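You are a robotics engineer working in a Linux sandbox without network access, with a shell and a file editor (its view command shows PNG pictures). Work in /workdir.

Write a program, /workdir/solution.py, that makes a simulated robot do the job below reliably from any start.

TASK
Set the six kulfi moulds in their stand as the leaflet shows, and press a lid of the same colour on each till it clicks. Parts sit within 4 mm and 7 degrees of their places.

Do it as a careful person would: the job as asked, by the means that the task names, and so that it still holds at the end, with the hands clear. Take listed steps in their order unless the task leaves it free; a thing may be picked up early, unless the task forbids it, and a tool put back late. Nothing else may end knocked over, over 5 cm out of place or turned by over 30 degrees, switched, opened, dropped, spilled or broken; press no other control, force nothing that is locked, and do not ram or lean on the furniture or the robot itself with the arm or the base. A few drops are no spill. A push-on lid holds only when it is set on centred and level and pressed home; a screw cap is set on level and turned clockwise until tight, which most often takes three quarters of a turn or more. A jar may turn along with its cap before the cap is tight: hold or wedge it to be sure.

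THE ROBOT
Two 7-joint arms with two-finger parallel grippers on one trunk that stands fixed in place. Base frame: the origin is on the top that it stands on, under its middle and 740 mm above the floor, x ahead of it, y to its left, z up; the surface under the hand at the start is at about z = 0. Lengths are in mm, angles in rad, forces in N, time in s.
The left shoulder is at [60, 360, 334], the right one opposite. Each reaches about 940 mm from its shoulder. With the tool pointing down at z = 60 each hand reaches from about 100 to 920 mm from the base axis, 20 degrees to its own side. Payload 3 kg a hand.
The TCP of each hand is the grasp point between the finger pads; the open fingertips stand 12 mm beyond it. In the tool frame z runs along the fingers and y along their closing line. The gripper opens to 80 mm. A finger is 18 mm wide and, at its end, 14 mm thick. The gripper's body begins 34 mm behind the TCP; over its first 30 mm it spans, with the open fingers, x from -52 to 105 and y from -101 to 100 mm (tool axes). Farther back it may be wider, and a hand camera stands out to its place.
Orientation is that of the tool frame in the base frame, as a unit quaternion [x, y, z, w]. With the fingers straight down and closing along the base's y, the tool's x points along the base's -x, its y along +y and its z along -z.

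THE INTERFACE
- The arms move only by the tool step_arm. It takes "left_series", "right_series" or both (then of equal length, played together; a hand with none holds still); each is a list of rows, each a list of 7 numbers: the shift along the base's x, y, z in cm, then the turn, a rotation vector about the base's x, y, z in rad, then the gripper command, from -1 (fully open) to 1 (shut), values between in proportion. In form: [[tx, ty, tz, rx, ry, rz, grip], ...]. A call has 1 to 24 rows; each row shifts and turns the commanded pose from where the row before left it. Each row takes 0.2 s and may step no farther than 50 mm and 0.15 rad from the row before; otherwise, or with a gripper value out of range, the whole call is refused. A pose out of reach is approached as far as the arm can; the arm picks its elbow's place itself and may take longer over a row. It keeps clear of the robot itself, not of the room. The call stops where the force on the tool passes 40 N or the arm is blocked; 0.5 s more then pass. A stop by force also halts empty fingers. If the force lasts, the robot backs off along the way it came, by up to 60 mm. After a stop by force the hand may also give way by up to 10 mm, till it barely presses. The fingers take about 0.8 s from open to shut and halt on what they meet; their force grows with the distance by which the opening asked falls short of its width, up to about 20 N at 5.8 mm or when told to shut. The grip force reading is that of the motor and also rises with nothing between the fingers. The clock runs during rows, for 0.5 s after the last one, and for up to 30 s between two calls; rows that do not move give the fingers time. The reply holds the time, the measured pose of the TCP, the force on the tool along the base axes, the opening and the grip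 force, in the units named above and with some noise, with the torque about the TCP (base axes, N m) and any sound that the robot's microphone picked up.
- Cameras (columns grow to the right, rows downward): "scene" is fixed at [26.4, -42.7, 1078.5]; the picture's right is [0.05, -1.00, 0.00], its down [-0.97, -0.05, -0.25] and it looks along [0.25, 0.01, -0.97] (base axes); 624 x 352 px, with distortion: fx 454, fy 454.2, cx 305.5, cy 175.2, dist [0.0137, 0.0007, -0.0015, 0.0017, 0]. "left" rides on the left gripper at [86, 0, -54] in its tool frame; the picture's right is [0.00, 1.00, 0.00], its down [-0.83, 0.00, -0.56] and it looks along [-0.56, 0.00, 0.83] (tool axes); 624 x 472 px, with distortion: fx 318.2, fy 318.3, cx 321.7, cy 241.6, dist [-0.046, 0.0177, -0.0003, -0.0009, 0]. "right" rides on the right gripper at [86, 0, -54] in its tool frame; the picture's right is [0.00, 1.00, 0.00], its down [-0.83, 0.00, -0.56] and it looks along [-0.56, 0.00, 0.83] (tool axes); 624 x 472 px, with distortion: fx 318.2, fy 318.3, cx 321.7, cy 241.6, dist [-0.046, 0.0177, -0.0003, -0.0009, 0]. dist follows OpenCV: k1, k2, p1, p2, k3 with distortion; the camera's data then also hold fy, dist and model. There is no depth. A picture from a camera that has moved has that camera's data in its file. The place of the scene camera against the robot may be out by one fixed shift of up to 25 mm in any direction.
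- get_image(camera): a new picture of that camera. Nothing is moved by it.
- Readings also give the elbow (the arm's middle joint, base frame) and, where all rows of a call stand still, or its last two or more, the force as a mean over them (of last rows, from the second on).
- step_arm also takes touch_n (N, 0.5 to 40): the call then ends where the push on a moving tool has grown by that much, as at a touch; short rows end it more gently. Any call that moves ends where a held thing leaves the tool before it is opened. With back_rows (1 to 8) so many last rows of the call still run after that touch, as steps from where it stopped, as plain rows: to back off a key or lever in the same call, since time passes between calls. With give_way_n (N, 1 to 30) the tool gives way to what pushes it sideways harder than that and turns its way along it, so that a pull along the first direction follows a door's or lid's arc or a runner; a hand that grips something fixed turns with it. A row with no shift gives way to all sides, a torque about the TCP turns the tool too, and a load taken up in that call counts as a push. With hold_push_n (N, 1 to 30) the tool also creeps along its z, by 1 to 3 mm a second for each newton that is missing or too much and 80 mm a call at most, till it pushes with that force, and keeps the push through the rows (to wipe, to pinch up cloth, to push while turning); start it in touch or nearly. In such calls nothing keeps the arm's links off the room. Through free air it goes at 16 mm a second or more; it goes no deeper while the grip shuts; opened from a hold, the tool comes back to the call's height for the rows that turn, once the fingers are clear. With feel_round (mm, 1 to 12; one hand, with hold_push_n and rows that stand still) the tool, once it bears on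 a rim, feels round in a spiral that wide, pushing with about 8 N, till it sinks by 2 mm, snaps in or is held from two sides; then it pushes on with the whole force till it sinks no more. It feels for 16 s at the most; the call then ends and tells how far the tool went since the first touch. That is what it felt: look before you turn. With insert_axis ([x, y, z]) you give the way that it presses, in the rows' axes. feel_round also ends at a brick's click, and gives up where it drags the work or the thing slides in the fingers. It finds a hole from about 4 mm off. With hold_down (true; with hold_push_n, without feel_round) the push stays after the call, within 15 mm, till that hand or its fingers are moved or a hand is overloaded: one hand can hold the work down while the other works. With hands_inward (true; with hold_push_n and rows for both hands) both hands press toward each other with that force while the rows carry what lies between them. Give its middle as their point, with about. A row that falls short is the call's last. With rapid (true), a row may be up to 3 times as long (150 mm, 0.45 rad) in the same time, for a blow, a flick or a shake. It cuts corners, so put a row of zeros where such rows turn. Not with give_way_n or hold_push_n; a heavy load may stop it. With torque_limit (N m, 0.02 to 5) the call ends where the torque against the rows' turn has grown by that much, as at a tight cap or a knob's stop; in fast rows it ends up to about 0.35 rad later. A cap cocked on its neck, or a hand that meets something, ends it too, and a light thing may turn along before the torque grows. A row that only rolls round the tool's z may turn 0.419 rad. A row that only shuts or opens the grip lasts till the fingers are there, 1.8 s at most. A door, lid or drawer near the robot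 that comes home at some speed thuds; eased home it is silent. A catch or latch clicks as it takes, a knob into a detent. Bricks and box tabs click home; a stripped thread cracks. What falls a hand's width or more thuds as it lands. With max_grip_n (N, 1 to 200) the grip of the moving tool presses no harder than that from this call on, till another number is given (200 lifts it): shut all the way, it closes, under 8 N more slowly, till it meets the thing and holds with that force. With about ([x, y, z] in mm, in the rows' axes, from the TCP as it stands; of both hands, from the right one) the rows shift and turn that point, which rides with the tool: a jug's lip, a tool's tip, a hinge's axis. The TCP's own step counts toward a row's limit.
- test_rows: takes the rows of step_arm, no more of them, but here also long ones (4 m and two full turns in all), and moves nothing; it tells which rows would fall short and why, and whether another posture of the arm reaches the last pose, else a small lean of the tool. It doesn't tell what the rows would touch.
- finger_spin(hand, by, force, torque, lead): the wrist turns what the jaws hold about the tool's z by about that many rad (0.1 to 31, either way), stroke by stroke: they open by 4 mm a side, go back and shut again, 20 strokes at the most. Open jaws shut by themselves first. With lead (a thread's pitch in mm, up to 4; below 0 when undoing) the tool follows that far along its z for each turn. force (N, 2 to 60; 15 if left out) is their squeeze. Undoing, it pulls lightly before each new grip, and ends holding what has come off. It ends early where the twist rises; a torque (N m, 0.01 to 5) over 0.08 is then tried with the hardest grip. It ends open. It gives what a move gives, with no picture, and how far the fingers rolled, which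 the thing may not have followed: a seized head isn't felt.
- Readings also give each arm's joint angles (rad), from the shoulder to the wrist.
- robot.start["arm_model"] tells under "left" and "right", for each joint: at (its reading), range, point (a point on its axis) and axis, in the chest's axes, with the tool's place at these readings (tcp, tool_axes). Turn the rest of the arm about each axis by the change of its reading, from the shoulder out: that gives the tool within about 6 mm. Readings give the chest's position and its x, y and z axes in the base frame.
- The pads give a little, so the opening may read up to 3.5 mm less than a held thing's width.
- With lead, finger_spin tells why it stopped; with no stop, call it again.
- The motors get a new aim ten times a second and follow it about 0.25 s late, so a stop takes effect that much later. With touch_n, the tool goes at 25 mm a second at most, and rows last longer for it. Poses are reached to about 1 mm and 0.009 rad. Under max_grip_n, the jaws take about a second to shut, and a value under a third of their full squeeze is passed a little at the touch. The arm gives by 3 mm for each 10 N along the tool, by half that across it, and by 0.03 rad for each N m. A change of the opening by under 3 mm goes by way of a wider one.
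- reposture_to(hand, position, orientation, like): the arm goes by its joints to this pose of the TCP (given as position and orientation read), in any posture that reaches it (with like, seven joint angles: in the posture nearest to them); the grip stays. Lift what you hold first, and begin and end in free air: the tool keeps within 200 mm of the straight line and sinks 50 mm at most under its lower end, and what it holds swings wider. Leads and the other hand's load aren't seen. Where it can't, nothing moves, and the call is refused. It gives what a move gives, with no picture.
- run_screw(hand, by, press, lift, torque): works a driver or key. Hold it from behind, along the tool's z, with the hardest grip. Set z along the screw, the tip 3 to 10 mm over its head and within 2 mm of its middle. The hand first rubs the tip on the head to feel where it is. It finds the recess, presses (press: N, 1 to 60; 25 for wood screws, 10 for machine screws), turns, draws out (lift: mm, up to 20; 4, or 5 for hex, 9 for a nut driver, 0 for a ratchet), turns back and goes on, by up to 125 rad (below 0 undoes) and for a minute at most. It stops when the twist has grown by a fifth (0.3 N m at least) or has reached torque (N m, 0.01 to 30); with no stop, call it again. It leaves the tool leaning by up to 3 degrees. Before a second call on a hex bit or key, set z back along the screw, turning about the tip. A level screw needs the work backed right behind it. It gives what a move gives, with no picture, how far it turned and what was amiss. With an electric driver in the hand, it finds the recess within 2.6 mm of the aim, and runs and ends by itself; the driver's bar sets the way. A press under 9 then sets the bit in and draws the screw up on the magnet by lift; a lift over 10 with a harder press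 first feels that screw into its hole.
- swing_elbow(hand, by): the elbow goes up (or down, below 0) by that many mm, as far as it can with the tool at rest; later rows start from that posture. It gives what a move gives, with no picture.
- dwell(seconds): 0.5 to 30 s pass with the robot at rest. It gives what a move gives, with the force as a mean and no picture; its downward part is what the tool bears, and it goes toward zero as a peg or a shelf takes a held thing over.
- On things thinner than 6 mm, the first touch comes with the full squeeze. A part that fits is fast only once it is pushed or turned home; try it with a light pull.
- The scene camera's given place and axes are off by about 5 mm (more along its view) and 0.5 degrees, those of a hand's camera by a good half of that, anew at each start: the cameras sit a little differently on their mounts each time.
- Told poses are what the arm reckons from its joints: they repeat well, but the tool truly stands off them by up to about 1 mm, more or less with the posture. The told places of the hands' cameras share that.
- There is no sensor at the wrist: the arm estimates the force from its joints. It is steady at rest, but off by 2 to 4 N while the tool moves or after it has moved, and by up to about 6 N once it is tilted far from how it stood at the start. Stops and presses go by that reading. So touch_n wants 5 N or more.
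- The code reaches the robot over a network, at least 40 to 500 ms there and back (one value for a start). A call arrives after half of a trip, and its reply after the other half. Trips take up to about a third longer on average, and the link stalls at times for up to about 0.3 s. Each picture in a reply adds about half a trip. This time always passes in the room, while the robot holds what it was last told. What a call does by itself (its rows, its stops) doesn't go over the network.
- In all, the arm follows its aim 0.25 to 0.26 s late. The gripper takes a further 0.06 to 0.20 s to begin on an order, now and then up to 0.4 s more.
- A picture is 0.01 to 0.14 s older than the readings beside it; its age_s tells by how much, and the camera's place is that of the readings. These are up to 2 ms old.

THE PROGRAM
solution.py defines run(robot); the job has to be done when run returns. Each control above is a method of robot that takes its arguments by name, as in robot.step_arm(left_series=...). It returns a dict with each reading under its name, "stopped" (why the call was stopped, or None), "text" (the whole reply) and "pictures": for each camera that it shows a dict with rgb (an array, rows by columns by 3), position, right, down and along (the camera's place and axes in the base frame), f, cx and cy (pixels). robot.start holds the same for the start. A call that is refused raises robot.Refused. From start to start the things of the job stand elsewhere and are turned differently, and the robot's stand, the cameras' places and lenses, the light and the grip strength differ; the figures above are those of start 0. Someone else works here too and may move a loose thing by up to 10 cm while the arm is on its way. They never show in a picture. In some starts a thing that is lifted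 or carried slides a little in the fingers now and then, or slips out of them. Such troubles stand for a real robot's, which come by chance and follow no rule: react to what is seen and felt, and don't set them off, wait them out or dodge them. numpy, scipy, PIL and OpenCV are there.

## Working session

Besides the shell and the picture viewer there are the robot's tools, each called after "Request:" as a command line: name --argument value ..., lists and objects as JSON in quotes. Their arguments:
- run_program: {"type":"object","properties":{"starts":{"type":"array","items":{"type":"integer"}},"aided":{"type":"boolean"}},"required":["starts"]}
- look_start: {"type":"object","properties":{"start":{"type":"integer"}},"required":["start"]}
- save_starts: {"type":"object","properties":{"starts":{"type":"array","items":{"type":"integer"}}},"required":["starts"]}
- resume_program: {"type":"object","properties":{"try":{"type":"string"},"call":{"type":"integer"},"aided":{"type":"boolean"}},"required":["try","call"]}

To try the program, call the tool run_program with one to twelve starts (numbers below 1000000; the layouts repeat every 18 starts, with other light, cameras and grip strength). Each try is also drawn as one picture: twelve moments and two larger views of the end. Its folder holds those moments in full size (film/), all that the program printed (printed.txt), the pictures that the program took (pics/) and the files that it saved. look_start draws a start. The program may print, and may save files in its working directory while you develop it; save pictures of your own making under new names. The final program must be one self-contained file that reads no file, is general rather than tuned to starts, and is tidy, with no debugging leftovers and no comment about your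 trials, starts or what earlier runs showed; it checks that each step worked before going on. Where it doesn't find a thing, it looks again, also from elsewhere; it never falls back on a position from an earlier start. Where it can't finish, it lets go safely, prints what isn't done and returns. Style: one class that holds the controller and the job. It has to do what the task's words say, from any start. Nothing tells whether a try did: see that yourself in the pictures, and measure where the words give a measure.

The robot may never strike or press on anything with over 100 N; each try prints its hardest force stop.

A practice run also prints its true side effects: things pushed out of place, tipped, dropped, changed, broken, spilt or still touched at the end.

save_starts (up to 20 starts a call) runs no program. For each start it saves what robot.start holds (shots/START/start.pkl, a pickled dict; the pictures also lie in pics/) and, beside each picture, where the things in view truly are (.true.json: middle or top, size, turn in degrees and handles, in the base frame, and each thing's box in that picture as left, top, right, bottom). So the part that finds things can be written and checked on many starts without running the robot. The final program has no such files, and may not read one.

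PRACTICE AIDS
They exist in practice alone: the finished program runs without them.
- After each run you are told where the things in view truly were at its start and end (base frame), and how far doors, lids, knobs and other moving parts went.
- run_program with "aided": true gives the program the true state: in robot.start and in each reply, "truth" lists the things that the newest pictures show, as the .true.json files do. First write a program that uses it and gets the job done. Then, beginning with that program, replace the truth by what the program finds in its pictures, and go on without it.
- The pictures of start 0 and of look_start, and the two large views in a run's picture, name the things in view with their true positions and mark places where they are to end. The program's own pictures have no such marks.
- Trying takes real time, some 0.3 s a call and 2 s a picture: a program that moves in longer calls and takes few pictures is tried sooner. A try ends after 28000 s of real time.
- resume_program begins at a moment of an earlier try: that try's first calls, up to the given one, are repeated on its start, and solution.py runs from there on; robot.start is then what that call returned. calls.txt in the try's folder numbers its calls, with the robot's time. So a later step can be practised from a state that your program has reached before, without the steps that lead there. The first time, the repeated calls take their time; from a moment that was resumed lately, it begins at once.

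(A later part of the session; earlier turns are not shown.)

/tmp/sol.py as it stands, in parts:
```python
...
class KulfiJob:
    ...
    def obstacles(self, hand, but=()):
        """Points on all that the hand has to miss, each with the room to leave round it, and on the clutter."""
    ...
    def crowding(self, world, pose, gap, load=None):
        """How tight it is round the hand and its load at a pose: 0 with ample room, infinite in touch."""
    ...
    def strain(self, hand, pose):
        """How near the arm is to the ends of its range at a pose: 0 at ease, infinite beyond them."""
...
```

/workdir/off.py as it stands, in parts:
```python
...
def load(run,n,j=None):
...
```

Request:
run_program --starts '[3,14,15,17,6,0]' --aided true

```text
start 3: the program ran to its end; ended at 932 s after 478 calls; force stops 0; side effects: none; picture: runs/014_start3/film.png
truly, at the start (base frame, mm): kulfi stand middle [262.0, -57.0, 23.0], turned -1.0 degrees; yellow kulfi mould middle [214.0, 106.0, 39.0], turned -36.0 degrees; green kulfi mould middle [504.0, 336.0, 39.0], turned 63.0 degrees; pink kulfi mould middle [322.0, 131.0, 43.0], turned 90.0 degrees; pink kulfi mould middle [383.0, 249.0, 43.0], turned 14.0 degrees; green kulfi mould middle [401.0, 154.0, 43.0], turned 99.0 degrees; yellow kulfi mould middle [230.0, 238.0, 39.0], turned 27.0 degrees; yellow mould lid middle [481.0, -406.0, 8.0], turned -121.0 degrees; green mould lid middle [436.0, -126.0, 8.0], turned 86.0 degrees; pink mould lid middle [412.0, -323.0, 12.0], turned 162.0 degrees; pink mould lid middle [441.0, -35.0, 8.0], turned 134.0 degrees; green mould lid middle [222.0, -326.0, 8.0], turned -112.0 degrees; yellow mould lid middle [379.0, -399.0, 12.0], turned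 -84.0 degrees; kulfi leaflet middle [641.0, -98.0, 133.0], turned -84.0 degrees; small grey tray middle [360.0, -325.0, 7.0], turned -90.0 degrees; teal t-shirt middle [369.0, -618.0, 32.0], its own corners (two of the hem, then the upper outer ends) [[365.0, -539.0, 1.0], [373.0, -611.0, 1.0], [271.0, -667.0, 1.0], [446.0, -563.0, 1.0]], the middle of its top edge [347.0, -702.0, 5.0], 20% lying open
truly, at the end (base frame, mm): kulfi stand middle [262.0, -57.0, 23.0], turned -1.0 degrees; yellow kulfi mould middle [332.0, -94.0, 46.0], turned 36.0 degrees; green kulfi mould middle [262.0, -20.0, 46.0], turned -88.0 degrees; pink kulfi mould middle [190.0, -93.0, 46.0], turned 78.0 degrees; pink kulfi mould middle [334.0, -23.0, 46.0], turned -9.0 degrees; green kulfi mould middle [261.0, -92.0, 46.0], turned 73.0 degrees; yellow kulfi mould middle [192.0, -19.0, 46.0], turned -174.0 degrees; yellow mould lid middle [192.0, -19.0, 82.0], turned -82.0 degrees; green mould lid middle [262.0, -20.0, 82.0], turned 149.0 degrees; pink mould lid middle [190.0, -93.0, 82.0], turned -144.0 degrees; pink mould lid middle [334.0, -23.0, 82.0], turned 145.0 degrees; green mould lid middle [261.0, -92.0, 82.0], turned -69.0 degrees; yellow mould lid middle [332.0, -94.0, 82.0], turned 20.0 degrees; red checked cloth middle [302.0, 520.0, 24.0], its own corners [[383.0, 523.0, 1.0], [331.0, 423.0, 1.0], [215.0, 407.0, 18.0], [347.0, 566.0, 1.0]], 21% lying open; yellow dishcloth middle [490.0, 506.0, 18.0], its own corners [[447.0, 516.0, 6.0], [490.0, 431.0, 1.0], [544.0, 539.0, 6.0], [499.0, 619.0, 2.0]], 25% lying open; small grey tray middle [360.0, -325.0, 7.0], turned -90.0 degrees
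At the mould of the back right hole: the left hand didn't arrive: dropped for practice.
At the mould of the front right hole: the left hand didn't arrive: dropped for practice.
At the lid of the back right hole: flipped for practice.
At the lid of the front middle hole: no loose green lid is within reach.
At the lid of the front middle hole: the right hand didn't arrive: dropped for practice.
All six moulds are in the stand with their lids on.
real 1437 {'step_arm': 809.07, 'get_image': 197.55, 'test_rows': 161.67, 'reposture_to': 76.13} cpu 178 views 123

start 14: the program ran to its end; ended at 1266 s after 679 calls; force stops 0; side effects: none; picture: runs/014_start14/film.png
truly, at the start (base frame, mm): kulfi stand middle [351.0, -82.0, 23.0], turned -2.0 degrees; yellow kulfi mould middle [499.0, 203.0, 39.0], turned 9.0 degrees; green kulfi mould middle [507.0, 286.0, 39.0], turned 161.0 degrees; pink kulfi mould middle [319.0, 96.0, 43.0], turned 90.0 degrees; pink kulfi mould middle [401.0, 175.0, 43.0], turned 90.0 degrees; green kulfi mould middle [401.0, 96.0, 43.0], turned 90.0 degrees; yellow kulfi mould middle [319.0, 254.0, 43.0], turned 90.0 degrees; yellow mould lid middle [402.0, -457.0, 12.0], turned 90.0 degrees; green mould lid middle [549.0, -485.0, 8.0], turned 66.0 degrees; pink mould lid middle [402.0, -375.0, 12.0], turned 90.0 degrees; pink mould lid middle [402.0, -293.0, 12.0], turned 90.0 degrees; green mould lid middle [230.0, -322.0, 8.0], turned -153.0 degrees; yellow mould lid middle [224.0, -232.0, 8.0], turned -60.0 degrees; stone mortar middle [700.0, -540.0, 45.0], turned -90.0 degrees; kulfi leaflet middle [627.0, -54.0, 133.0], turned -87.0 degrees; small grey tray middle [360.0, -375.0, 7.0], turned -90.0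 degrees
truly, at the end (base frame, mm): kulfi stand middle [351.0, -82.0, 23.0], turned -2.0 degrees; yellow kulfi mould middle [421.0, -120.0, 46.0], turned -167.0 degrees; green kulfi mould middle [350.0, -119.0, 46.0], turned 102.0 degrees; pink kulfi mould middle [423.0, -48.0, 46.0], turned 42.0 degrees; pink kulfi mould middle [278.0, -117.0, 46.0], turned 43.0 degrees; green kulfi mould middle [352.0, -47.0, 46.0], turned 165.0 degrees; yellow kulfi mould middle [281.0, -44.0, 46.0], turned -99.0 degrees; yellow mould lid middle [421.0, -120.0, 82.0], turned -146.0 degrees; green mould lid middle [350.0, -119.0, 82.0], turned 122.0 degrees; pink mould lid middle [423.0, -48.0, 82.0], turned 101.0 degrees; pink mould lid middle [356.0, -177.0, 12.0], turned -25.0 degrees; green mould lid middle [352.0, -47.0, 82.0], turned -96.0 degrees; yellow mould lid middle [281.0, -44.0, 82.0], turned -158.0 degrees; red checked cloth middle [302.0, 470.0, 24.0], its own corners [[383.0, 473.0, 1.0], [331.0, 373.0, 1.0], [215.0, 357.0, 18.0], [347.0, 516.0, 1.0]], 21% lying open; yellow dishcloth middle [490.0, 456.0, 18.0], its own corners [[447.0, 466.0, 6.0], [490.0, 381.0, 1.0], [544.0, 489.0, 6.0], [499.0, 569.0, 2.0]], 25% lying open; small grey tray middle [360.0, -375.0, 7.0], turned -90.0 degrees
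At the mould of the back left hole: the left hand didn't arrive: stopped in row 5 (left hand): the held thing left the tool; the commanded pose is now the measured one.
At the mould of the back left hole: the left hand didn't arrive: dropped for practice.
At the mould of the front right hole: no loose yellow mould is within reach.
At the mould of the front left hole: the left hand didn't arrive: dropped for practice.
At the mould of the front right hole: the left hand didn't arrive: dropped for practice.
At the lid of the back right hole: flipped for practice.
At the lid of the back left hole: the left hand didn't arrive: dropped for practice.
At the lid of the front middle hole: the right hand didn't arrive: dropped for practice.
At the lid of the front left hole: the right hand didn't arrive: dropped for practice.
At the lid of the front left hole: no loose pink lid is within reach.
At the lid of the front left hole: no loose pink lid is within reach.
At the lid of the front left hole: no loose pink lid is within reach.
At the lid of the front left hole: no loose pink lid is within reach.
At the lid of the front left hole: no loose pink lid is within reach.
At the lid of the front left hole: no loose pink lid is within reach.
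Not done: the lid of the front left hole.
real 2007 {'step_arm': 1090.33, 'get_image': 292.71, 'test_rows': 195.1, 'reposture_to': 81.61} cpu 325 views 200

start 15: the program ran to its end; ended at 707 s after 341 calls; force stops 0; side effects: kulfi mould is still touched; picture: runs/014_start15/film.png
truly, at the start (base frame, mm): kulfi stand middle [373.0, -94.0, 23.0], turned -99.0 degrees; yellow kulfi mould middle [331.0, 126.0, 43.0], turned 62.0 degrees; green kulfi mould middle [215.0, 103.0, 39.0], turned 97.0 degrees; pink kulfi mould middle [181.0, -156.0, 39.0], turned 99.0 degrees; pink kulfi mould middle [501.0, 168.0, 39.0], turned 164.0 degrees; green kulfi mould middle [407.0, 98.0, 43.0], turned 92.0 degrees; yellow kulfi mould middle [409.0, 186.0, 43.0], turned -119.0 degrees; yellow mould lid middle [327.0, -341.0, 12.0], turned 155.0 degrees; green mould lid middle [416.0, -285.0, 12.0], turned -65.0 degrees; pink mould lid middle [422.0, -376.0, 12.0], turned -102.0 degrees; pink mould lid middle [305.0, -427.0, 12.0], turned 160.0 degrees; green mould lid middle [533.0, -544.0, 8.0], turned -174.0 degrees; yellow mould lid middle [589.0, -387.0, 8.0], turned -99.0 degrees; kulfi leaflet middle [612.0, -94.0, 133.0], turned -85.0 degrees; small grey tray middle [360.0, -375.0, 7.0], turned -90.0 degrees; stone mortar middle [700.0, -540.0, 45.0], turned -90.0 degrees
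truly, at the end (base frame, mm): kulfi stand middle [373.0, -94.0, 23.0], turned -99.0 degrees; yellow kulfi mould middle [419.0, -28.0, 46.0], turned 55.0 degrees; green kulfi mould middle [408.0, -100.0, 46.0], turned -176.0 degrees; pink kulfi mould middle [397.0, -171.0, 46.0], turned 48.0 degrees; pink kulfi mould middle [501.0, 168.0, 39.0], turned 164.0 degrees; green kulfi mould middle [348.0, -420.0, 338.0], turned -1.0 degrees; yellow kulfi mould middle [326.0, -160.0, 46.0], turned -92.0 degrees; yellow mould lid middle [327.0, -341.0, 12.0], turned 155.0 degrees; green mould lid middle [416.0, -285.0, 12.0], turned -65.0 degrees; pink mould lid middle [422.0, -376.0, 12.0], turned -102.0 degrees; pink mould lid middle [305.0, -427.0, 12.0], turned 160.0 degrees; green mould lid middle [533.0, -544.0, 8.0], turned -174.0 degrees; yellow mould lid middle [589.0, -387.0, 8.0], turned -99.0 degrees; red checked cloth middle [301.0, 470.0, 24.0], its own corners [[383.0, 473.0, 1.0], [331.0, 373.0, 1.0], [215.0, 357.0, 18.0], [347.0, 516.0, 1.0]], 21% lying open; yellow dishcloth middle [490.0, 456.0, 18.0], its own corners [[447.0, 466.0, 6.0], [490.0, 381.0, 1.0], [544.0, 489.0, 6.0], [499.0, 569.0, 2.0]], 25% lying open; small grey tray middle [360.0, -375.0, 7.0], turned -90.0 degrees
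At the mould of the back middle hole: the left hand didn't arrive: dropped for practice.
At the mould of the back left hole: the left hand didn't arrive: dropped for practice.
At the mould of the front middle hole: the green mould sits oddly in the fingers.
At the mould of the front middle hole: the green mould sits oddly in the fingers.
At the mould of the front middle hole: the green mould sits oddly in the fingers.
At the mould of the front middle hole: the green mould sits oddly in the fingers.
At the mould of the front middle hole: the green mould sits oddly in the fingers.
At the mould of the front middle hole: the green mould sits oddly in the fingers.
At the mould of the front middle hole: the green mould sits oddly in the fingers.
Not done: the mould of the front middle hole, the mould of the front left hole, the lid of the back right hole, the lid of the back middle hole, the lid of the back left hole, the lid of the front right hole, the lid of the front middle hole, the lid of the front left hole.
real 1175 {'step_arm': 575.97, 'get_image': 180.88, 'test_rows': 183.35, 'reposture_to': 7.41} cpu 199 views 110

start 17: the program ran to its end; ended at 969 s after 433 calls; force stops 0; side effects: none; picture: runs/014_start17/film.png
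truly, at the start (base frame, mm): kulfi stand middle [381.0, -29.0, 23.0], turned -89.0 degrees; yellow kulfi mould middle [387.0, 188.0, 43.0], turned 175.0 degrees; green kulfi mould middle [516.0, 317.0, 39.0], turned -160.0 degrees; pink kulfi mould middle [228.0, 34.0, 39.0], turned -116.0 degrees; pink kulfi mould middle [391.0, 310.0, 43.0], turned -115.0 degrees; green kulfi mould middle [495.0, 229.0, 39.0], turned 145.0 degrees; yellow kulfi mould middle [319.0, 304.0, 43.0], turned 90.0 degrees; yellow mould lid middle [214.0, -396.0, 8.0], turned -55.0 degrees; green mould lid middle [403.0, -240.0, 12.0], turned 45.0 degrees; pink mould lid middle [331.0, -421.0, 12.0], turned 75.0 degrees; pink mould lid middle [567.0, -346.0, 8.0], turned 147.0 degrees; green mould lid middle [220.0, -190.0, 8.0], turned 82.0 degrees; yellow mould lid middle [318.0, -262.0, 12.0], turned -89.0 degrees; kulfi leaflet middle [588.0, -74.0, 133.0], turned -85.0 degrees; small grey tray middle [360.0, -325.0, 7.0], turned -90.0 degrees; stone mortar middle [700.0, -490.0, 45.0], turned -90.0 degrees
truly, at the end (base frame, mm): kulfi stand middle [381.0, -29.0, 23.0], turned -89.0 degrees; yellow kulfi mould middle [415.0, 43.0, 46.0], turned -116.0 degrees; green kulfi mould middle [416.0, -28.0, 46.0], turned 146.0 degrees; pink kulfi mould middle [417.0, -101.0, 46.0], turned -49.0 degrees; pink kulfi mould middle [344.0, 42.0, 46.0], turned 170.0 degrees; green kulfi mould middle [474.0, 120.0, 44.0], turned 175.0 degrees; yellow kulfi mould middle [347.0, -101.0, 46.0], turned -58.0 degrees; yellow mould lid middle [214.0, -396.0, 8.0], turned -55.0 degrees; green mould lid middle [403.0, -240.0, 12.0], turned 45.0 degrees; pink mould lid middle [331.0, -421.0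, 12.0], turned 75.0 degrees; pink mould lid middle [567.0, -346.0, 8.0], turned 147.0 degrees; green mould lid middle [220.0, -190.0, 8.0], turned 82.0 degrees; yellow mould lid middle [318.0, -262.0, 12.0], turned -89.0 degrees; red checked cloth middle [302.0, 520.0, 24.0], its own corners [[383.0, 523.0, 1.0], [331.0, 423.0, 1.0], [215.0, 407.0, 18.0], [347.0, 566.0, 1.0]], 21% lying open; yellow dishcloth middle [490.0, 506.0, 18.0], its own corners [[447.0, 516.0, 6.0], [490.0, 431.0, 1.0], [544.0, 539.0, 6.0], [499.0, 619.0, 2.0]], 25% lying open; small grey tray middle [360.0, -325.0, 7.0], turned -90.0 degrees
At the mould of the back right hole: the left hand didn't arrive: dropped for practice.
At the mould of the back middle hole: the left hand didn't arrive: dropped for practice.
At the mould of the back right hole: the pink mould isn't seen to sit in its place.
At the mould of the back middle hole: the green mould isn't where it was.
At the mould of the front middle hole: no loose green mould is within reach.
At the mould of the front left hole: the left hand didn't arrive: dropped for practice.
At the mould of the front middle hole: no loose green mould is within reach.
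At the mould of the front middle hole: no loose green mould is to be seen.
At the mould of the front middle hole: no loose green mould is within reach.
At the mould of the front middle hole: no loose green mould is to be seen.
At the mould of the front middle hole: no loose green mould is within reach.
At the mould of the front middle hole: no loose green mould is to be seen.
Not done: the mould of the front middle hole, the lid of the back right hole, the lid of the back middle hole, the lid of the back left hole, the lid of the front right hole, the lid of the front middle hole, the lid of the front left hole.
real 1397 {'step_arm': 734.79, 'get_image': 233.19, 'test_rows': 147.97, 'reposture_to': 3.4} cpu 256 views 139

start 6: the program ran to its end; ended at 1318 s after 728 calls; force stops 0; side effects: none; picture: runs/014_start6/film.png
truly, at the start (base frame, mm): kulfi stand middle [360.0, -100.0, 23.0], turned -90.0 degrees; yellow kulfi mould middle [388.0, 183.0, 43.0], turned 138.0 degrees; green kulfi mould middle [327.0, 259.0, 43.0], turned 38.0 degrees; pink kulfi mould middle [198.0, -89.0, 39.0], turned 22.0 degrees; pink kulfi mould middle [498.0, 231.0, 39.0], turned -33.0 degrees; green kulfi mould middle [320.0, 153.0, 43.0], turned -90.0 degrees; yellow kulfi mould middle [225.0, 274.0, 39.0], turned 151.0 degrees; yellow mould lid middle [225.0, -403.0, 8.0], turned 25.0 degrees; green mould lid middle [491.0, -369.0, 8.0], turned -70.0 degrees; pink mould lid middle [221.0, -201.0, 8.0], turned 20.0 degrees; pink mould lid middle [403.0, -384.0, 12.0], turned -87.0 degrees; green mould lid middle [376.0, -303.0, 12.0], turned -56.0 degrees; yellow mould lid middle [225.0, -316.0, 8.0], turned 41.0 degrees; kulfi leaflet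 middle [646.0, -159.0, 133.0], turned -92.0 degrees; small grey tray middle [371.0, -383.0, 7.0], turned -90.0 degrees; lid middle [690.0, -690.0, 126.0], turned -90.0 degrees
truly, at the end (base frame, mm): kulfi stand middle [360.0, -100.0, 23.0], turned -90.0 degrees; yellow kulfi mould middle [325.0, -173.0, 46.0], turned 71.0 degrees; green kulfi mould middle [323.0, -100.0, 46.0], turned -112.0 degrees; pink kulfi mould middle [395.0, -172.0, 46.0], turned -18.0 degrees; pink kulfi mould middle [325.0, -27.0, 46.0], turned -149.0 degrees; green kulfi mould middle [397.0, -101.0, 46.0], turned -147.0 degrees; yellow kulfi mould middle [398.0, -29.0, 46.0], turned 145.0 degrees; yellow mould lid middle [325.0, -173.0, 82.0], turned 31.0 degrees; green mould lid middle [323.0, -100.0, 82.0], turned -26.0 degrees; pink mould lid middle [395.0, -172.0, 82.0], turned -145.0 degrees; pink mould lid middle [360.0, -136.0, 54.0], turned -175.0 degrees; green mould lid middle [397.0, -101.0, 82.0], turned -118.0 degrees; yellow mould lid middle [398.0, -29.0, 82.0], turned 75.0 degrees; red checked cloth middle [301.0, 470.0, 24.0], its own corners [[383.0, 473.0, 1.0], [331.0, 373.0, 1.0], [215.0, 357.0, 18.0], [347.0, 516.0, 1.0]], 21% lying open; yellow dishcloth middle [490.0, 456.0, 18.0], its own corners [[447.0, 466.0, 6.0], [490.0, 381.0, 1.0], [544.0, 489.0, 6.0], [499.0, 569.0, 2.0]], 25% lying open; small grey tray middle [371.0, -383.0, 7.0], turned -90.0 degrees
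At the mould of the back middle hole: the left hand didn't arrive: dropped for practice.
At the mould of the back left hole: the left hand didn't arrive: dropped for practice.
At the mould of the back middle hole: the green mould isn't where it was.
At the mould of the front right hole: no loose yellow mould is within reach.
At the mould of the front right hole: the left hand didn't arrive: dropped for practice.
At the lid of the back right hole: flipped for practice.
At the lid of the back middle hole: the right hand didn't arrive: dropped for practice.
At the lid of the front right hole: the right hand didn't arrive: dropped for practice.
At the lid of the front left hole: the right hand didn't arrive: dropped for practice.
At the lid of the front right hole: no loose yellow lid is within reach.
At the lid of the front left hole: no loose pink lid is to be seen.
At the lid of the front right hole: no loose yellow lid is within reach.
At the lid of the front left hole: no loose pink lid is within reach.
At the lid of the front left hole: no loose pink lid is to be seen.
At the lid of the front left hole: no loose pink lid is to be seen.
At the lid of the front left hole: no loose pink lid is within reach.
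At the lid of the front left hole: no loose pink lid is within reach.
Not done: the lid of the front left hole.
real 2148 {'step_arm': 1126.58, 'get_image': 308.8, 'test_rows': 242.62, 'reposture_to': 84.9} cpu 363 views 216

start 0: the program ran to its end; ended at 1180 s after 626 calls; force stops 0; side effects: none; picture: runs/014_start0/film.png
truly, at the start (base frame, mm): kulfi stand middle [319.0, 2.0, 23.0], turned 47.0 degrees; yellow kulfi mould middle [318.0, 275.0, 43.0], turned 90.0 degrees; green kulfi mould middle [342.0, 342.0, 43.0], turned 140.0 degrees; pink kulfi mould middle [319.0, 196.0, 43.0], turned 90.0 degrees; pink kulfi mould middle [401.0, 275.0, 43.0], turned 90.0 degrees; green kulfi mould middle [221.0, 291.0, 39.0], turned 15.0 degrees; yellow kulfi mould middle [501.0, 396.0, 39.0], turned 105.0 degrees; yellow mould lid middle [571.0, -349.0, 8.0], turned -152.0 degrees; green mould lid middle [535.0, -271.0, 8.0], turned -93.0 degrees; pink mould lid middle [241.0, -303.0, 8.0], turned -11.0 degrees; pink mould lid middle [364.0, -434.0, 8.0], turned 90.0 degrees; green mould lid middle [365.0, -253.0, 12.0], turned -84.0 degrees; yellow mould lid middle [211.0, -183.0, 8.0], turned -158.0 degrees; kulfi leaflet middle [615.0, -3.0, 133.0], turned -102.0 degrees; small black tray middle [360.0, 275.0, 7.0], turned -90.0 degrees; stone mortar middle [700.0, -440.0, 45.0], turned -90.0 degrees
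truly, at the end (base frame, mm): kulfi stand middle [319.0, 2.0, 23.0], turned 47.0 degrees; yellow kulfi mould middle [395.0, 29.0, 46.0], turned 45.0 degrees; green kulfi mould middle [291.0, 26.0, 46.0], turned -115.0 degrees; pink kulfi mould middle [342.0, 79.0, 46.0], turned -11.0 degrees; yellow kulfi mould middle [243.0, -25.0, 46.0], turned -11.0 degrees; yellow mould lid middle [571.0, -349.0, 8.0], turned -152.0 degrees; green mould lid middle [463.0, 353.0, 25.0], turned 100.0 degrees; pink mould lid middle [598.0, 399.0, 8.0], turned -84.0 degrees; green mould lid middle [345.0, -22.0, 82.0], turned -15.0 degrees; yellow mould lid middle [395.0, 29.0, 82.0], turned 153.0 degrees; kulfi leaflet middle [615.0, -3.0, 133.0], turned -102.0 degrees; red checked cloth middle [301.0, 570.0, 24.0], its own corners [[383.0, 573.0, 1.0], [331.0, 473.0, 1.0], [215.0, 457.0, 18.0], [347.0, 616.0, 1.0]], 21% lying open; yellow dishcloth middle [490.0, 556.0, 18.0], its own corners [[447.0, 566.0, 6.0], [489.0, 481.0, 1.0], [544.0, 589.0, 6.0], [499.0, 669.0, 2.0]], 25% lying open; small black tray middle [360.0, 275.0, 7.0], turned -90.0 degrees; small grey tray middle [360.0, -275.0, 7.0], turned -90.0 degrees
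hole: the right hand didn't arrive: dropped for practice.
At the mould of the back middle hole: the green mould isn't where it was.
At the mould of the front right hole: the left hand didn't arrive: dropped for practice.
At the mould of the front left hole: the left hand didn't arrive: dropped for practice.
At the mould of the front left hole: the pink mould isn't in the fingers.
At the lid of the back right hole: flipped for practice.
At the lid of the front right hole: the right hand didn't arrive: stopped in row 5 (right hand): the force on the tool changed by as much as was asked; the commanded pose now lies on the row's line, as far along as the tool got.
At the lid of the front middle hole: the right hand didn't arrive: dropped for practice.
At the lid of the front middle hole: the right hand didn't arrive: out of reach.
At the lid of the front left hole: the right hand didn't arrive: out of reach.
At the lid of the front right hole: the right hand didn't arrive: out of reach.
At the lid of the front left hole: the right hand didn't arrive: out of reach.
At the lid of the front right hole: the right hand didn't arrive: out of reach.
At the lid of the front middle hole: the right hand didn't arrive: out of reach.
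At the lid of the front left hole: the right hand didn't arrive: out of reach.
At the lid of the front right hole: the right hand didn't arrive: out of reach.
At the lid of the front middle hole: the right hand didn't arrive: out of reach.
At the lid of the front left hole: the right hand didn't arrive: out of reach.
At the lid of the front right hole: the right hand didn't arrive: out of reach.
At the lid of the front middle hole: the right hand didn't arrive: out of reach.
At the lid of the front left hole: the right hand didn't arrive: out of reach.
At the lid of the front right hole: the right hand didn't arrive: out of reach.
At the lid of the front middle hole: the right hand didn't arrive: out of reach.
At the lid of the front left hole: the right hand didn't arrive: out of reach.
At the lid of the front right hole: the right hand didn't arrive: out of reach.
At the lid of the front middle hole: the right hand didn't arrive: out of reach.
At the lid of the front left hole: the right hand didn't arrive: out of reach.
Not done: the lid of the front right hole, the lid of the front middle hole, the lid of the front left hole.
real 1719 {'step_arm': 962.69, 'get_image': 243.79, 'test_rows': 248.03, 'reposture_to': 41.37} cpu 203 views 136
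```

```bash
cd /workdir && grep -n "====\|DROP\|FLIP\|draw_back\|put_down" runs/014_start0/log.txt | tail -42 | head -22 | cut -c1-100; n=$(grep -n "DROP lid" runs/014_start0/log.txt | tail -1 | cut -d: -f1); sed -n "$n,$((n+45))p" runs/014_start0/log.txt | grep -v "look\|truth" | cut -c1-250
```

```text
458:[ 411.0] ==== step (3, 'mould')
474:[ 436.3] DROP mould yellow
475:[ 436.3] draw_back
499:[ 466.9] ==== step (4, 'mould')
527:[ 517.3] ==== step (5, 'mould')
543:[ 538.7] DROP mould pink
544:[ 538.7] draw_back
629:[ 575.0] ==== step (3, 'mould')
661:[ 620.6] ==== step (5, 'mould')
677:[ 648.2] draw_back
703:[ 686.3] ==== step (5, 'mould')
731:[ 732.4] ==== step (0, 'lid')
747:[ 755.4] FLIP
762:[ 788.1] put_down
771:[ 804.9] draw_back
807:[ 841.2] ==== step (1, 'lid')
850:[ 898.6] ==== step (2, 'lid')
889:[ 934.0] ==== step (0, 'lid')
932:[ 982.4] ==== step (3, 'lid')
941:[ 994.0] draw_back
973:[1031.0] ==== step (4, 'lid')
991:[1065.6] DROP lid green
[1065.6] DROP lid green
[1065.6] draw_back
[1066.8] send left 1 {'max_grip_n': 200.0} [389.2 419.8 349.1  -0.    0.6  -0. ] F [-0.8, 4.4, 2.8] gap 80.0  
[1068.0] send right 1 {'max_grip_n': 200.0} [357.9   24.8  124.4   -0.02  -0.45  -0.  ] F [-0.1, -0.4, -0.1] gap 79.7  
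[1070.0] send right 4 {} [357.9   23.4  174.    -0.02  -0.45   0.  ] F [-0.4, 3.3, -0.5] gap 79.7  
[1070.0] not in reach right [[390.0, -420.0, 350.0, 0.0, 0.6, 0.0]]
[1070.0] not in reach right [[357.9, 23.4, 200.0, -0.02144229858483282, -0.453994469642935, 0.004952883004550879], [390.0, -420.0, 350.0, 0.0, 0.6, 0.0]]
[1070.0] not in reach right [[357.9, 23.4, 200.0, -0.02144229858483282, -0.453994469642935, 0.004952883004550879], [350.0, -65.28, 230.0, -0.017153838867866256, -0.24319557571434797, 0.003962306403640703], [390.0, -420.0, 350.0, 0.0, 0.6, 0.0]]
[1070.0] not in reach right [[357.9, 23.4, 200.0, -0.02144229858483282, -0.453994469642935, 0.004952883004550879], [350.0, -198.29999999999998, 275.0, -0.01072114929241641, 0.07300276517853255, 0.0024764415022754394], [390.0, -420.0, 350.0, 0.0, 0.6,
[1073.2] send right 16 {} [358.    23.4  173.9   -0.02  -0.45   0.  ] F [-0.6, 3.0, -0.2] gap 79.7  
[1073.2] survey 5 [('lid', 'pink', [596, 398, 16]), ('lid', 'yellow', [570, -347, 16])] [array([ 359.94, -273.63,   12.96,   -1.57]), array([360.43, 273.8 ,  13.18,  -1.57])] [array([-1.53,  0.21, -0.  ,  1.71, -4.56,  0.02]), array([-1.14,  0.38, -5
[1073.2] draw_back
[1074.5] send left 1 {'max_grip_n': 200.0} [389.3 419.5 349.1  -0.    0.6  -0. ] F [-1.5, 4.7, 2.6] gap 80.0  
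[1075.7] send right 1 {'max_grip_n': 200.0} [358.    23.4  173.9   -0.02  -0.45   0.  ] F [0.1, 2.9, -0.1] gap 79.7  
[1075.7] not in reach right [[390.0, -420.0, 350.0, 0.0, 0.6, 0.0]]
[1075.7] not in reach right [[358.0, 23.4, 200.0, -0.02144229858483282, -0.453994469642935, 0.004952883004550879], [390.0, -420.0, 350.0, 0.0, 0.6, 0.0]]
[1075.7] not in reach right [[358.0, 23.4, 200.0, -0.02144229858483282, -0.453994469642935, 0.004952883004550879], [350.0, -65.28, 230.0, -0.017153838867866256, -0.24319557571434797, 0.003962306403640703], [390.0, -420.0, 350.0, 0.0, 0.6, 0.0]]
[1075.7] not in reach right [[358.0, 23.4, 200.0, -0.02144229858483282, -0.453994469642935, 0.004952883004550879], [350.0, -198.29999999999998, 275.0, -0.01072114929241641, 0.07300276517853255, 0.0024764415022754394], [390.0, -420.0, 350.0, 0.0, 0.6,
[1078.8] send right 16 {} [357.7   22.4  182.9   -0.01  -0.45   0.02] F [-0.9, 2.6, -0.4] gap 79.7  
[1078.8] survey 5 [('lid', 'pink', [596, 398, 16]), ('lid', 'yellow', [570, -347, 16])] [array([ 359.94, -273.63,   12.96,   -1.57]), array([360.43, 273.8 ,  13.18,  -1.57])] [array([-1.53,  0.21, -0.  ,  1.71, -4.56,  0.02]), array([-1.14,  0.38, -5
[1078.8] draw_back
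[1080.0] send left 1 {'max_grip_n': 200.0} [389.3 419.6 349.1  -0.    0.6  -0. ] F [-0.6, 3.6, 2.5] gap 80.0  
[1081.2] send right 1 {'max_grip_n': 200.0} [357.7   22.5  182.9   -0.01  -0.45   0.02] F [-0.8, 2.7, -0.5] gap 79.7  
[1081.2] not in reach right [[390.0, -420.0, 350.0, 0.0, 0.6, 0.0]]
[1081.2] not in reach right [[357.7, 22.5, 200.0, -0.012893588003709766, -0.45394894758939763, 0.015297759660973798], [390.0, -420.0, 350.0, 0.0, 0.6, 0.0]]
[1081.2] not in reach right [[357.7, 22.5, 200.0, -0.012893588003709766, -0.45394894758939763, 0.015297759660973798], [350.0, -66.0, 230.0, -0.010314870402967812, -0.24315915807151808, 0.012238207728779038], [390.0, -420.0, 350.0, 0.0, 0.6, 0.0]]
[1081.2] not in reach right [[357.7, 22.5, 200.0, -0.012893588003709766, -0.45394894758939763, 0.015297759660973798], [350.0, -198.75, 275.0, -0.006446794001854883, 0.07302552620530123, 0.007648879830486899], [390.0, -420.0, 350.0, 0.0, 0.6, 0.0]]
[1084.6] send right 16 {} [357.8   20.7  191.6   -0.01  -0.46   0.03] F [0.7, 2.9, -1.1] gap 79.7  
[1084.6] survey 5 [('lid', 'pink', [596, 398, 16]), ('lid', 'yellow', [570, -347, 16])] [array([ 359.94, -273.63,   12.96,   -1.57]), array([360.43, 273.8 ,  13.18,  -1.57])] [array([-1.53,  0.21, -0.  ,  1.71, -4.56,  0.02]), array([-1.14,  0.38, -5
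[1084.6] draw_back
[1085.8] send left 1 {'max_grip_n': 200.0} [389.3 419.5 349.1  -0.    0.6  -0. ] F [-0.9, 3.9, 2.3] gap 80.0  
[1087.1] send right 1 {'max_grip_n': 200.0} [357.9   20.6  191.6   -0.01  -0.46   0.03] F [0.4, 2.4, -1.2] gap 79.7  
[1087.1] not in reach right [[390.0, -420.0, 350.0, 0.0, 0.6, 0.0]]
[1087.1] not in reach right [[357.9, 20.6, 200.0, -0.010540308455855296, -0.4621636715425659, 0.025088812522936266], [390.0, -420.0, 350.0, 0.0, 0.6, 0.0]]
[1087.1] not in reach right [[357.9, 20.6, 200.0, -0.010540308455855296, -0.4621636715425659, 0.025088812522936266], [350.0, -67.52000000000001, 230.0, -0.008432246764684237, -0.24973093723405268, 0.020071050018349013], [390.0, -420.0, 350.0, 0.0, 0.
[1087.1] not in reach right [[357.9, 20.6, 200.0, -0.010540308455855296, -0.4621636715425659, 0.025088812522936266], [350.0, -199.70000000000002, 275.0, -0.005270154227927648, 0.0689181642287171, 0.012544406261468133], [390.0, -420.0, 350.0, 0.0, 0.6
[1090.4] send right 16 {} [358.1   19.2  200.1   -0.    -0.47   0.03] F [-0.2, 2.6, -3.6] gap 79.7  
[1090.4] survey 5 [('lid', 'pink', [596, 398, 16]), ('lid', 'yellow', [570, -347, 16])] [array([ 359.94, -273.63,   12.96,   -1.57]), array([360.43, 273.8 ,  13.18,  -1.57])] [array([-1.53,  0.21, -0.  ,  1.71, -4.56,  0.02]), array([-1.14,  0.38, -5
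[1090.4] draw_back
[1091.6] send left 1 {'max_grip_n': 200.0} [389.3 419.6 349.1  -0.    0.6  -0. ] F [-1.1, 4.1, 1.9] gap 80.0  
[1092.8] send right 1 {'max_grip_n': 200.0} [358.1   19.3  200.1   -0.    -0.47   0.03] F [-0.2, 2.5, -3.6] gap 79.7  
[1092.8] not in reach right [[390.0, -420.0, 350.0, 0.0, 0.6, 0.0]]
[1092.8] not in reach right [[390.0, -420.0, 350.0, 0.0, 0.6, 0.0]]
[1092.8] not in reach right [[350.0, -68.56000000000002, 230.07999999999998, -0.0018133874700296815, -0.256405795082055, 0.02676948519431388], [390.0, -420.0, 350.0, 0.0, 0.6, 0.0]]
[1092.8] not in reach right [[350.0, -200.35, 275.05, -0.001133367168768551, 0.06474637807371564, 0.016730928246446175], [390.0, -420.0, 350.0, 0.0, 0.6, 0.0]]
[1096.1] send right 16 {} [357.8   18.5  205.5   -0.    -0.47   0.04] F [-0.4, 1.8, -1.9] gap 79.7  
```

```bash
cd /workdir && n=$(grep -n "==== step (4, 'mould')" runs/014_start15/log.txt | head -1 | cut -d: -f1); sed -n "$n,$((n+32))p" runs/014_start15/log.txt | cut -c1-230
```

```text
[ 369.7] ==== step (4, 'mould')
[ 374.6] send left 15 {} [389.7 420.1 350.2  -0.    0.6  -0. ] F [0.0, -1.5, -0.2] gap 55.4  
[ 379.6] send right 18 {} [393.7  116.9  163.8    2.15   0.6   -0.17] F [0.6, 0.5, 0.4] gap 64.5  
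[ 379.6] look 53 right
[ 379.6]     truth green kulfi mould [414.0, 86.0, 28.0] [0.0, 56.0] tilt 93
[ 379.6]     fetchsight mould green [414.05  87.26  27.39   0.    -0.  ] [392.82 119.96  26.37] sup 0.89 score 0.89 seen 1.00
[ 379.6]     fetchsight mould green [414.05  87.26  27.37  -0.     0.  ] [392.82 119.95  26.34] sup 0.89 score 0.89 seen 1.00
[ 386.6] send right 8 {'touch_n': 9} [394.3  117.    27.8    2.15   0.6   -0.17] F [0.1, 0.2, 0.2] gap 64.5  
[ 386.6] look 54 right
[ 386.6]     truth green kulfi mould [414.0, 86.0, 28.0] [0.0, 56.0] tilt 93
[ 386.6]     fetchsight mould green [413.84  87.34  27.34  -0.     0.01] [392.53 119.97  25.86] sup 0.50 score 0.50 seen 1.00
[ 386.6]     fetchsight mould green [413.83  87.34  27.35   0.     0.  ] [392.53 119.97  25.84] sup 0.50 score 0.50 seen 1.00
[ 388.9] send right 1 {'max_grip_n': 200.0} [394.3  117.    27.8    2.15   0.61  -0.18] F [-0.2, 0.2, 0.4] gap 44.2  
[ 390.4] send right 1 {'max_grip_n': 1.5} [394.3  117.    27.8    2.15   0.61  -0.18] F [-0.3, 0.2, 0.4] gap 44.7  
[ 394.4] send right 16 {} [394.3  117.4  113.2    2.15   0.6   -0.18] F [-0.9, -0.1, -1.9] gap 44.7  
[ 396.0] send right 1 {'max_grip_n': 200.0} [394.4  117.5  113.7    2.15   0.6   -0.18] F [-0.7, 0.2, -2.2] gap 44.2  
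[ 397.6] send right 4 {} [394.6  116.7  164.7    2.15   0.6   -0.18] F [-0.2, 1.1, -2.2] gap 44.2  
[ 397.6] look 55 right
[ 397.6]     truth green kulfi mould [415.0, 86.0, 163.0] [136.0, 189.0] tilt 90
[ 397.6] draw_back
[ 400.4] send left 1 {'max_grip_n': 200.0} [389.9 420.  350.2  -0.    0.6  -0. ] F [0.4, -1.7, 0.6] gap 65.3  
[ 401.7] send right 2 {} [394.8  116.5  174.4    2.15   0.6   -0.18] F [-0.5, 0.1, -2.1] gap 44.2  
[ 406.5] send right 18 {} [ 389.5 -420.5  350.     0.     0.6    0. ] F [-0.2, -0.1, -3.0] gap 44.2  
[ 408.5] send left 6 {} [435.7  239.8  349.9    0.     0.15   0.  ] F [-0.3, 0.1, -0.3] gap 65.3  
[ 408.5] look 56 left
[ 408.5]     truth green kulfi mould [352.0, -421.0, 348.0] [325.0, 371.0] tilt 90
[ 411.4] send left 8 {} [404.8  -29.7  350.1   -0.     0.05  -0.  ] F [0.4, -0.6, -1.2] gap 65.3  
[ 411.4] look 57 left
[ 411.4]     truth yellow kulfi mould [419.0, -28.0, 46.0] [7.0, 85.0] tilt 0
[ 411.4]     truth green kulfi mould [352.0, -421.0, 348.0] [325.0, 371.0] tilt 90
[ 413.7] send left 5 {} [355.   49.9 349.9   0.    0.5   0. ] F [-0.1, -2.3, 0.4] gap 65.3  
[ 413.7] look 58 left
[ 413.7]     truth green kulfi mould [352.0, -421.0, 348.0] [325.0, 371.0] tilt 90
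```

```bash
cd /workdir && for r in runs/014_*; do echo $r; grep -A7 "max_grip_n': 1.5" $r/log.txt | grep "1.5}\|truth.*tilt\|hold" | cut -c1-170; done; n=$(grep -n "==== step (4, 'lid')" runs/014_start0/log.txt | head -1 | cut -d: -f1); sed -n "$((n-41)),$((n-33))p;$n,$((n+18))p" runs/014_start0/log.txt | grep -v truth | cut -c1-200; python - <<'EOF'
import pickle,glob
for f in sorted(glob.glob('/workdir/runs/014_start0/view*.pkl'))[-4:]:
    r=pickle.load(open(f,'rb'))['reading']; print(f,r['right_joint angles'],r['right_elbow'],r['right_position'])
EOF
```

```text
runs/014_start0
[ 640.8] send left 1 {'max_grip_n': 1.5} [408.9  342.5   26.6    1.38  -0.03  -0.18] F [-2.5, 1.2, 0.2] gap 44.9  
runs/014_start14
[ 438.4] send left 1 {'max_grip_n': 1.5} [536.6  261.5   21.9    1.02   0.48   0.01] F [-0.2, -1.1, 1.8] gap 44.1  
[ 445.1]     truth yellow kulfi mould [522.0, 244.0, 134.0] [85.0, 184.0] tilt 38
[ 445.1]     hold [-1.11  0.4   2.03 -0.14 -0.08] False
[ 532.8] send left 1 {'max_grip_n': 1.5} [556.8  264.6   27.3    0.67   0.39   0.  ] F [-1.2, -1.2, 1.8] gap 44.1  
[ 539.5]     truth yellow kulfi mould [537.0, 253.0, 132.0] [82.0, 181.0] tilt 40
[ 539.5]     hold [ 1.97  0.54 -1.97 -0.26 -0.07] False
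runs/014_start15
[ 390.4] send right 1 {'max_grip_n': 1.5} [394.3  117.    27.8    2.15   0.61  -0.18] F [-0.3, 0.2, 0.4] gap 44.7  
[ 397.6]     truth green kulfi mould [415.0, 86.0, 163.0] [136.0, 189.0] tilt 90
runs/014_start17
[ 294.0] send left 1 {'max_grip_n': 1.5} [196.7    5.    20.8   -0.13   0.31  -0.  ] F [0.9, 0.4, 0.6] gap 44.1  
[ 301.6]     truth pink kulfi mould [232.0, 1.0, 163.0] [133.0, 193.0] tilt 84
[ 301.6]     truth green kulfi mould [474.0, 120.0, 44.0] [-1.0, 90.0] tilt 29
[ 301.6]     hold [-0.39 -0.27  8.16  0.29 -0.01] False
[ 742.5] send left 1 {'max_grip_n': 1.5} [370.8  231.7   28.5   -1.65  -0.01  -0.  ] F [1.2, 2.8, -0.4] gap 44.3  
[ 750.1]     truth pink kulfi mould [369.0, 212.0, 133.0] [86.0, 180.0] tilt 32
[ 750.1]     truth green kulfi mould [474.0, 120.0, 44.0] [-1.0, 90.0] tilt 29
[ 750.1]     hold [ 3.6  -0.04 -1.72  0.52  0.  ] False
runs/014_start3
[ 400.2] send right 1 {'max_grip_n': 1.5} [189.7  201.9   22.3    1.81  -0.02   0.01] F [0.8, 2.1, -0.3] gap 44.1  
[ 407.1]     truth yellow kulfi mould [188.0, 191.0, 125.0] [79.0, 171.0] tilt 19
[ 407.1]     hold [ 2.76  1.14 -2.26 -0.32 -0.06] False
runs/014_start6
[ 449.0] send left 1 {'max_grip_n': 1.5} [427.7  250.1   28.3    1.03   0.22  -0.18] F [0.5, -0.2, 1.0] gap 44.5  
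[ 455.6]     truth yellow kulfi mould [429.0, 241.0, 124.0] [79.0, 168.0] tilt 12
[ 455.6]     hold [-4.48 -0.13 -2.06  0.11 -0.02] False
[ 511.8] send left 1 {'max_grip_n': 1.5} [364.2  105.    27.7   -1.9    0.03   0.  ] F [0.4, -1.6, 1.7] gap 44.8  
[ 518.4]     truth yellow kulfi mould [371.0, 116.0, 131.0] [84.0, 178.0] tilt 18
[ 518.4]     hold [-8.2   1.06  3.9  -0.15 -0.04] False
[ 982.4] ==== step (3, 'lid')
[ 989.2] send right 12 {} [ 570.8  -348.5   119.9     1.05    0.      0.  ] F [0.7, 1.2, 0.1] gap 67.7  
[ 989.2] look 126 right
[ 989.2]     fetchsight lid yellow [ 570.54 -349.26    6.6     0.11   -0.06] [ 570.03 -350.16   14.78] sup 0.77 score 0.77 seen 1.00
[ 989.2]     fetchsight lid yellow [ 570.56 -349.24    6.52    0.      0.  ] [ 570.08 -350.15   14.71] sup 0.77 score 0.77 seen 1.00
[ 989.2]     sight lid yellow [ 570.69 -349.4    15.94]  sup 0.79 score 0.79 seen 1.00
[ 994.0] send right 7 {'touch_n': 9} [ 571.   -348.9    54.9     1.05    0.      0.  ] F [-1.1, 1.6, 1.5] gap 67.7  stopped in row 5 (right hand): the force on the tool changed by as much as was asked
[1031.0] ==== step (4, 'lid')
[1050.1] send right 17 {} [ 534.1  -269.5   120.8     1.22   -0.45    0.  ] F [0.4, 0.9, -2.9] gap 67.7  
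[1050.1] look 135 right
[1050.1]     fetchsight lid green [ 534.29 -271.32    7.01    0.09   -0.03] [ 534.04 -272.04   15.23] sup 0.67 score 0.67 seen 1.00
[1050.1]     fetchsight lid green [ 534.3  -271.28    6.97    0.     -0.  ] [ 534.05 -272.     15.18] sup 0.67 score 0.67 seen 1.00
[1050.1]     sight lid green [ 534.1  -271.74   16.79]  sup 0.84 score 0.84 seen 1.00
[1056.2] send right 7 {'touch_n': 9} [ 534.3  -271.6    16.4     1.22   -0.45    0.  ] F [-0.1, 3.6, -0.8] gap 67.7  
[1056.2] look 136 right
[1056.2]     fetchsight lid green [ 533.77 -271.6     8.89   -0.01   -0.  ] [ 533.76 -271.55   17.14] sup 0.78 score 0.78 seen 1.00
[1056.2]     fetchsight lid green [ 533.76 -271.61    8.9     0.      0.  ] [ 533.75 -271.57   17.15] sup 0.78 score 0.78 seen 1.00
[1056.2]     sight lid green [ 533.8  -271.47   17.17]  sup 0.79 score 0.79 seen 1.00
[1059.1] send right 1 {'max_grip_n': 200.0} [ 534.3  -271.5    16.4     1.22   -0.45    0.  ] F [-0.6, 3.0, -1.8] gap 49.7  
[1061.3] send right 6 {} [ 534.2  -272.1   120.1     1.22   -0.45    0.  ] F [0.3, 1.0, -1.0] gap 49.7  
[1065.6] send right 12 {} [357.5   25.1  124.1   -0.02  -0.45  -0.  ] F [0.3, -0.9, -0.3] gap 79.7  
[1065.6] DROP lid green
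/workdir/runs/014_start0/view133.pkl [0.199, -0.112, 0.236, 2.121, 0.265, 1.676, 0.377] [99.9, -331.9, 657.1] [400.1, -140.1, 350.5]
/workdir/runs/014_start0/view134.pkl [-0.052, -0.269, -0.075, 2.285, -0.087, 1.721, -0.108] [55.0, -366.0, 661.2] [389.8, -420.9, 349.0]
/workdir/runs/014_start0/view135.pkl [0.237, 0.187, -0.068, 2.487, 1.07, 0.459, -2.021] [197.0, -333.0, 629.1] [534.1, -269.5, 120.8]
/workdir/runs/014_start0/view136.pkl [0.164, 0.494, 0.028, 2.347, 1.414, 0.374, -2.388] [279.0, -321.0, 573.0] [534.3, -271.6, 16.4]
```

```bash
cd /workdir && python diag2.py 014_start14 014_start17 014_start6 2>&1 | cut -c1-460; cat > t42.py <<'EOF'
from off import *
j,v=load('014_start0',126)
w=j.obstacles('right',but=[p for p in j.parts if p.colour=='yellow'])
c=w.clutter; c=c[(c[:,0]>600)&(c[:,1]<-330)&(c[:,1]>-520)]
for z in np.unique(c[:,2]):
    k=c[c[:,2]==z]; d=np.linalg.norm(k[:,:2]-(660,-400),axis=1); print(z,len(k),k[d.argmin()],d.min())
g=np.array([571.,-348.9,14.5,1.05,0,0])
for z in (14.5,40,67,120):
    g[2]=z; print(z,j.crowding(w,g,68),j.strain('right',g))
print(j.failures)
EOF
python t42.py
```

```text
014_start17 mould green [491.55 119.39  79.49] [ 0.47 -0.01  0.88] low 2.9927783250408027
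left -0.70:BHHHHHS_HHHBB -0.45:HHHHHHSHHHHHHHHHHHHHHH -0.20:HHHHHHSHHHHHHHHHHHHHHH 0.00:HHHHHHSHHHHHHHHHHHHHHH 0.20:HHHHHHSHHHHHHHHHHHHHHH 0.35:HHHHHHSHHHHHHHHHHHHHHH 0.50:HHHHHHSHHHHHHHHHHHHHHH 0.65:HHSHHHCCHHHHHHH 0.80:SCCCCCCHHHH 1.00:SCSSHHCHHHH 1.15:SSSSSHHHHHH
right -0.70:BHHHHH_SHHHBB -0.45:HHHHHHHHHHHHSSSSSHHHHH -0.20:HHHHHHHHHHHHHHHHHHHHHH 0.00:HHHHHHHHHHHHHHHHHHHHHH 0.20:HHHHHHHHHHHHHHHHHHHHHH 0.35:HHHHSSHHHHHHHHHHHHHHHH 0.50:SSSSSSHHHHHHHHHHHHHHHH 0.65:SSHHHHCCHHHHHHH 0.80:HCCCCCCHHHH 1.00:CCCCHHCHHHH 1.15:CCfHHHHHSSS
014_start6 lid pink [ 360.68 -134.89   67.02] [0.07 0.09 0.99] low 47.810707657299886
left -0.70:SSSSSSHHHHHHHHHHHHHHHHHHSSSSHHHHHHHH -0.45:SSSSSSHHHHHHHHHHHHHHHHHHHHHHHHHHHHHH -0.20:SSSSSSHHHHHHHHHHHHHHHHHHHHHHHHHHHHHH 0.00:SSSSSSHHHHHHHHHHHHHHHHHHHHHHHHHHHHHH 0.20:SSSSSSHHHHHHHHHHHHfHHHHHHHHHHHHHHHHH 0.35:SSSSSSHHHHHHHHHHHHHHHHHHHHHHHHHHHHHH 0.50:SSSSSSHHHHHHHHHHHHHHHHHHHHHHHHHHHHHH 0.65:SSSSSSSSSHHHHHHHHHHHHHHHHHHHHHHHHHHH 0.80:SSSSSSSSSSHHHHHHHHHHHHHHHHHHHHHHHHHH 1.00:SSSSHHHHHHHHHHHHHHHHHHH 1.15:HHHHH
right -0.70:SSHHHHHHHHHHHHHHHHHSSSSSHHHHHHHHSSSS -0.45:HHHHHHHHHHHHHHHHHHHSSSSSHHHHHHHHHHHH -0.20:fHHHHHHHHHHHHHHHHHHSSSSSHHHHHHHHHHHH 0.00:HHHHHHHHHHHHHHHHHHHSSSSSHHHHHHHHHHHH 0.20:HHHHHHHHHHHHHHHHHHfSSSSSHHHHHHHHHHHH 0.35:HHHHHHHHHHHHHHHHHHHSSSSSHHHHHHHHHHHH 0.50:HHHHHHHHHHHHHHHHHHHSSSSSHHHHHHHHHHHH 0.65:HHHHHHHHHHHHHHSSSSSSSSSSHHHHHHHHHHHH 0.80:HHHHHHHHHHHHHHSSSSSSSSSSHHHHHHHHHHHH 1.00:HHHHHHSSSSSSSSSSSHHHHHH 1.15:SSSSS
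0.0 144 [ 700. -450.    0.] 64.03124237432849
15.0 54 [ 690. -430.   15.] 42.42640687119285
30.0 42 [ 680. -430.   30.] 36.05551275463989
45.0 41 [ 680. -430.   45.] 36.05551275463989
60.0 41 [ 680. -430.   60.] 36.05551275463989
75.0 41 [ 680. -430.   75.] 36.05551275463989
90.0 41 [ 680. -430.   90.] 36.05551275463989
105.0 41 [ 680. -430.  105.] 36.05551275463989
120.0 41 [ 680. -430.  120.] 36.05551275463989
135.0 200 [ 680. -430.  135.] 36.05551275463989
14.5 0.003252102058460946 0.021147248723246546
40 0.0 0.021147248723246546
67 0.0 0.021147248723246546
120 0.0 0.021147248723246546
[]
```

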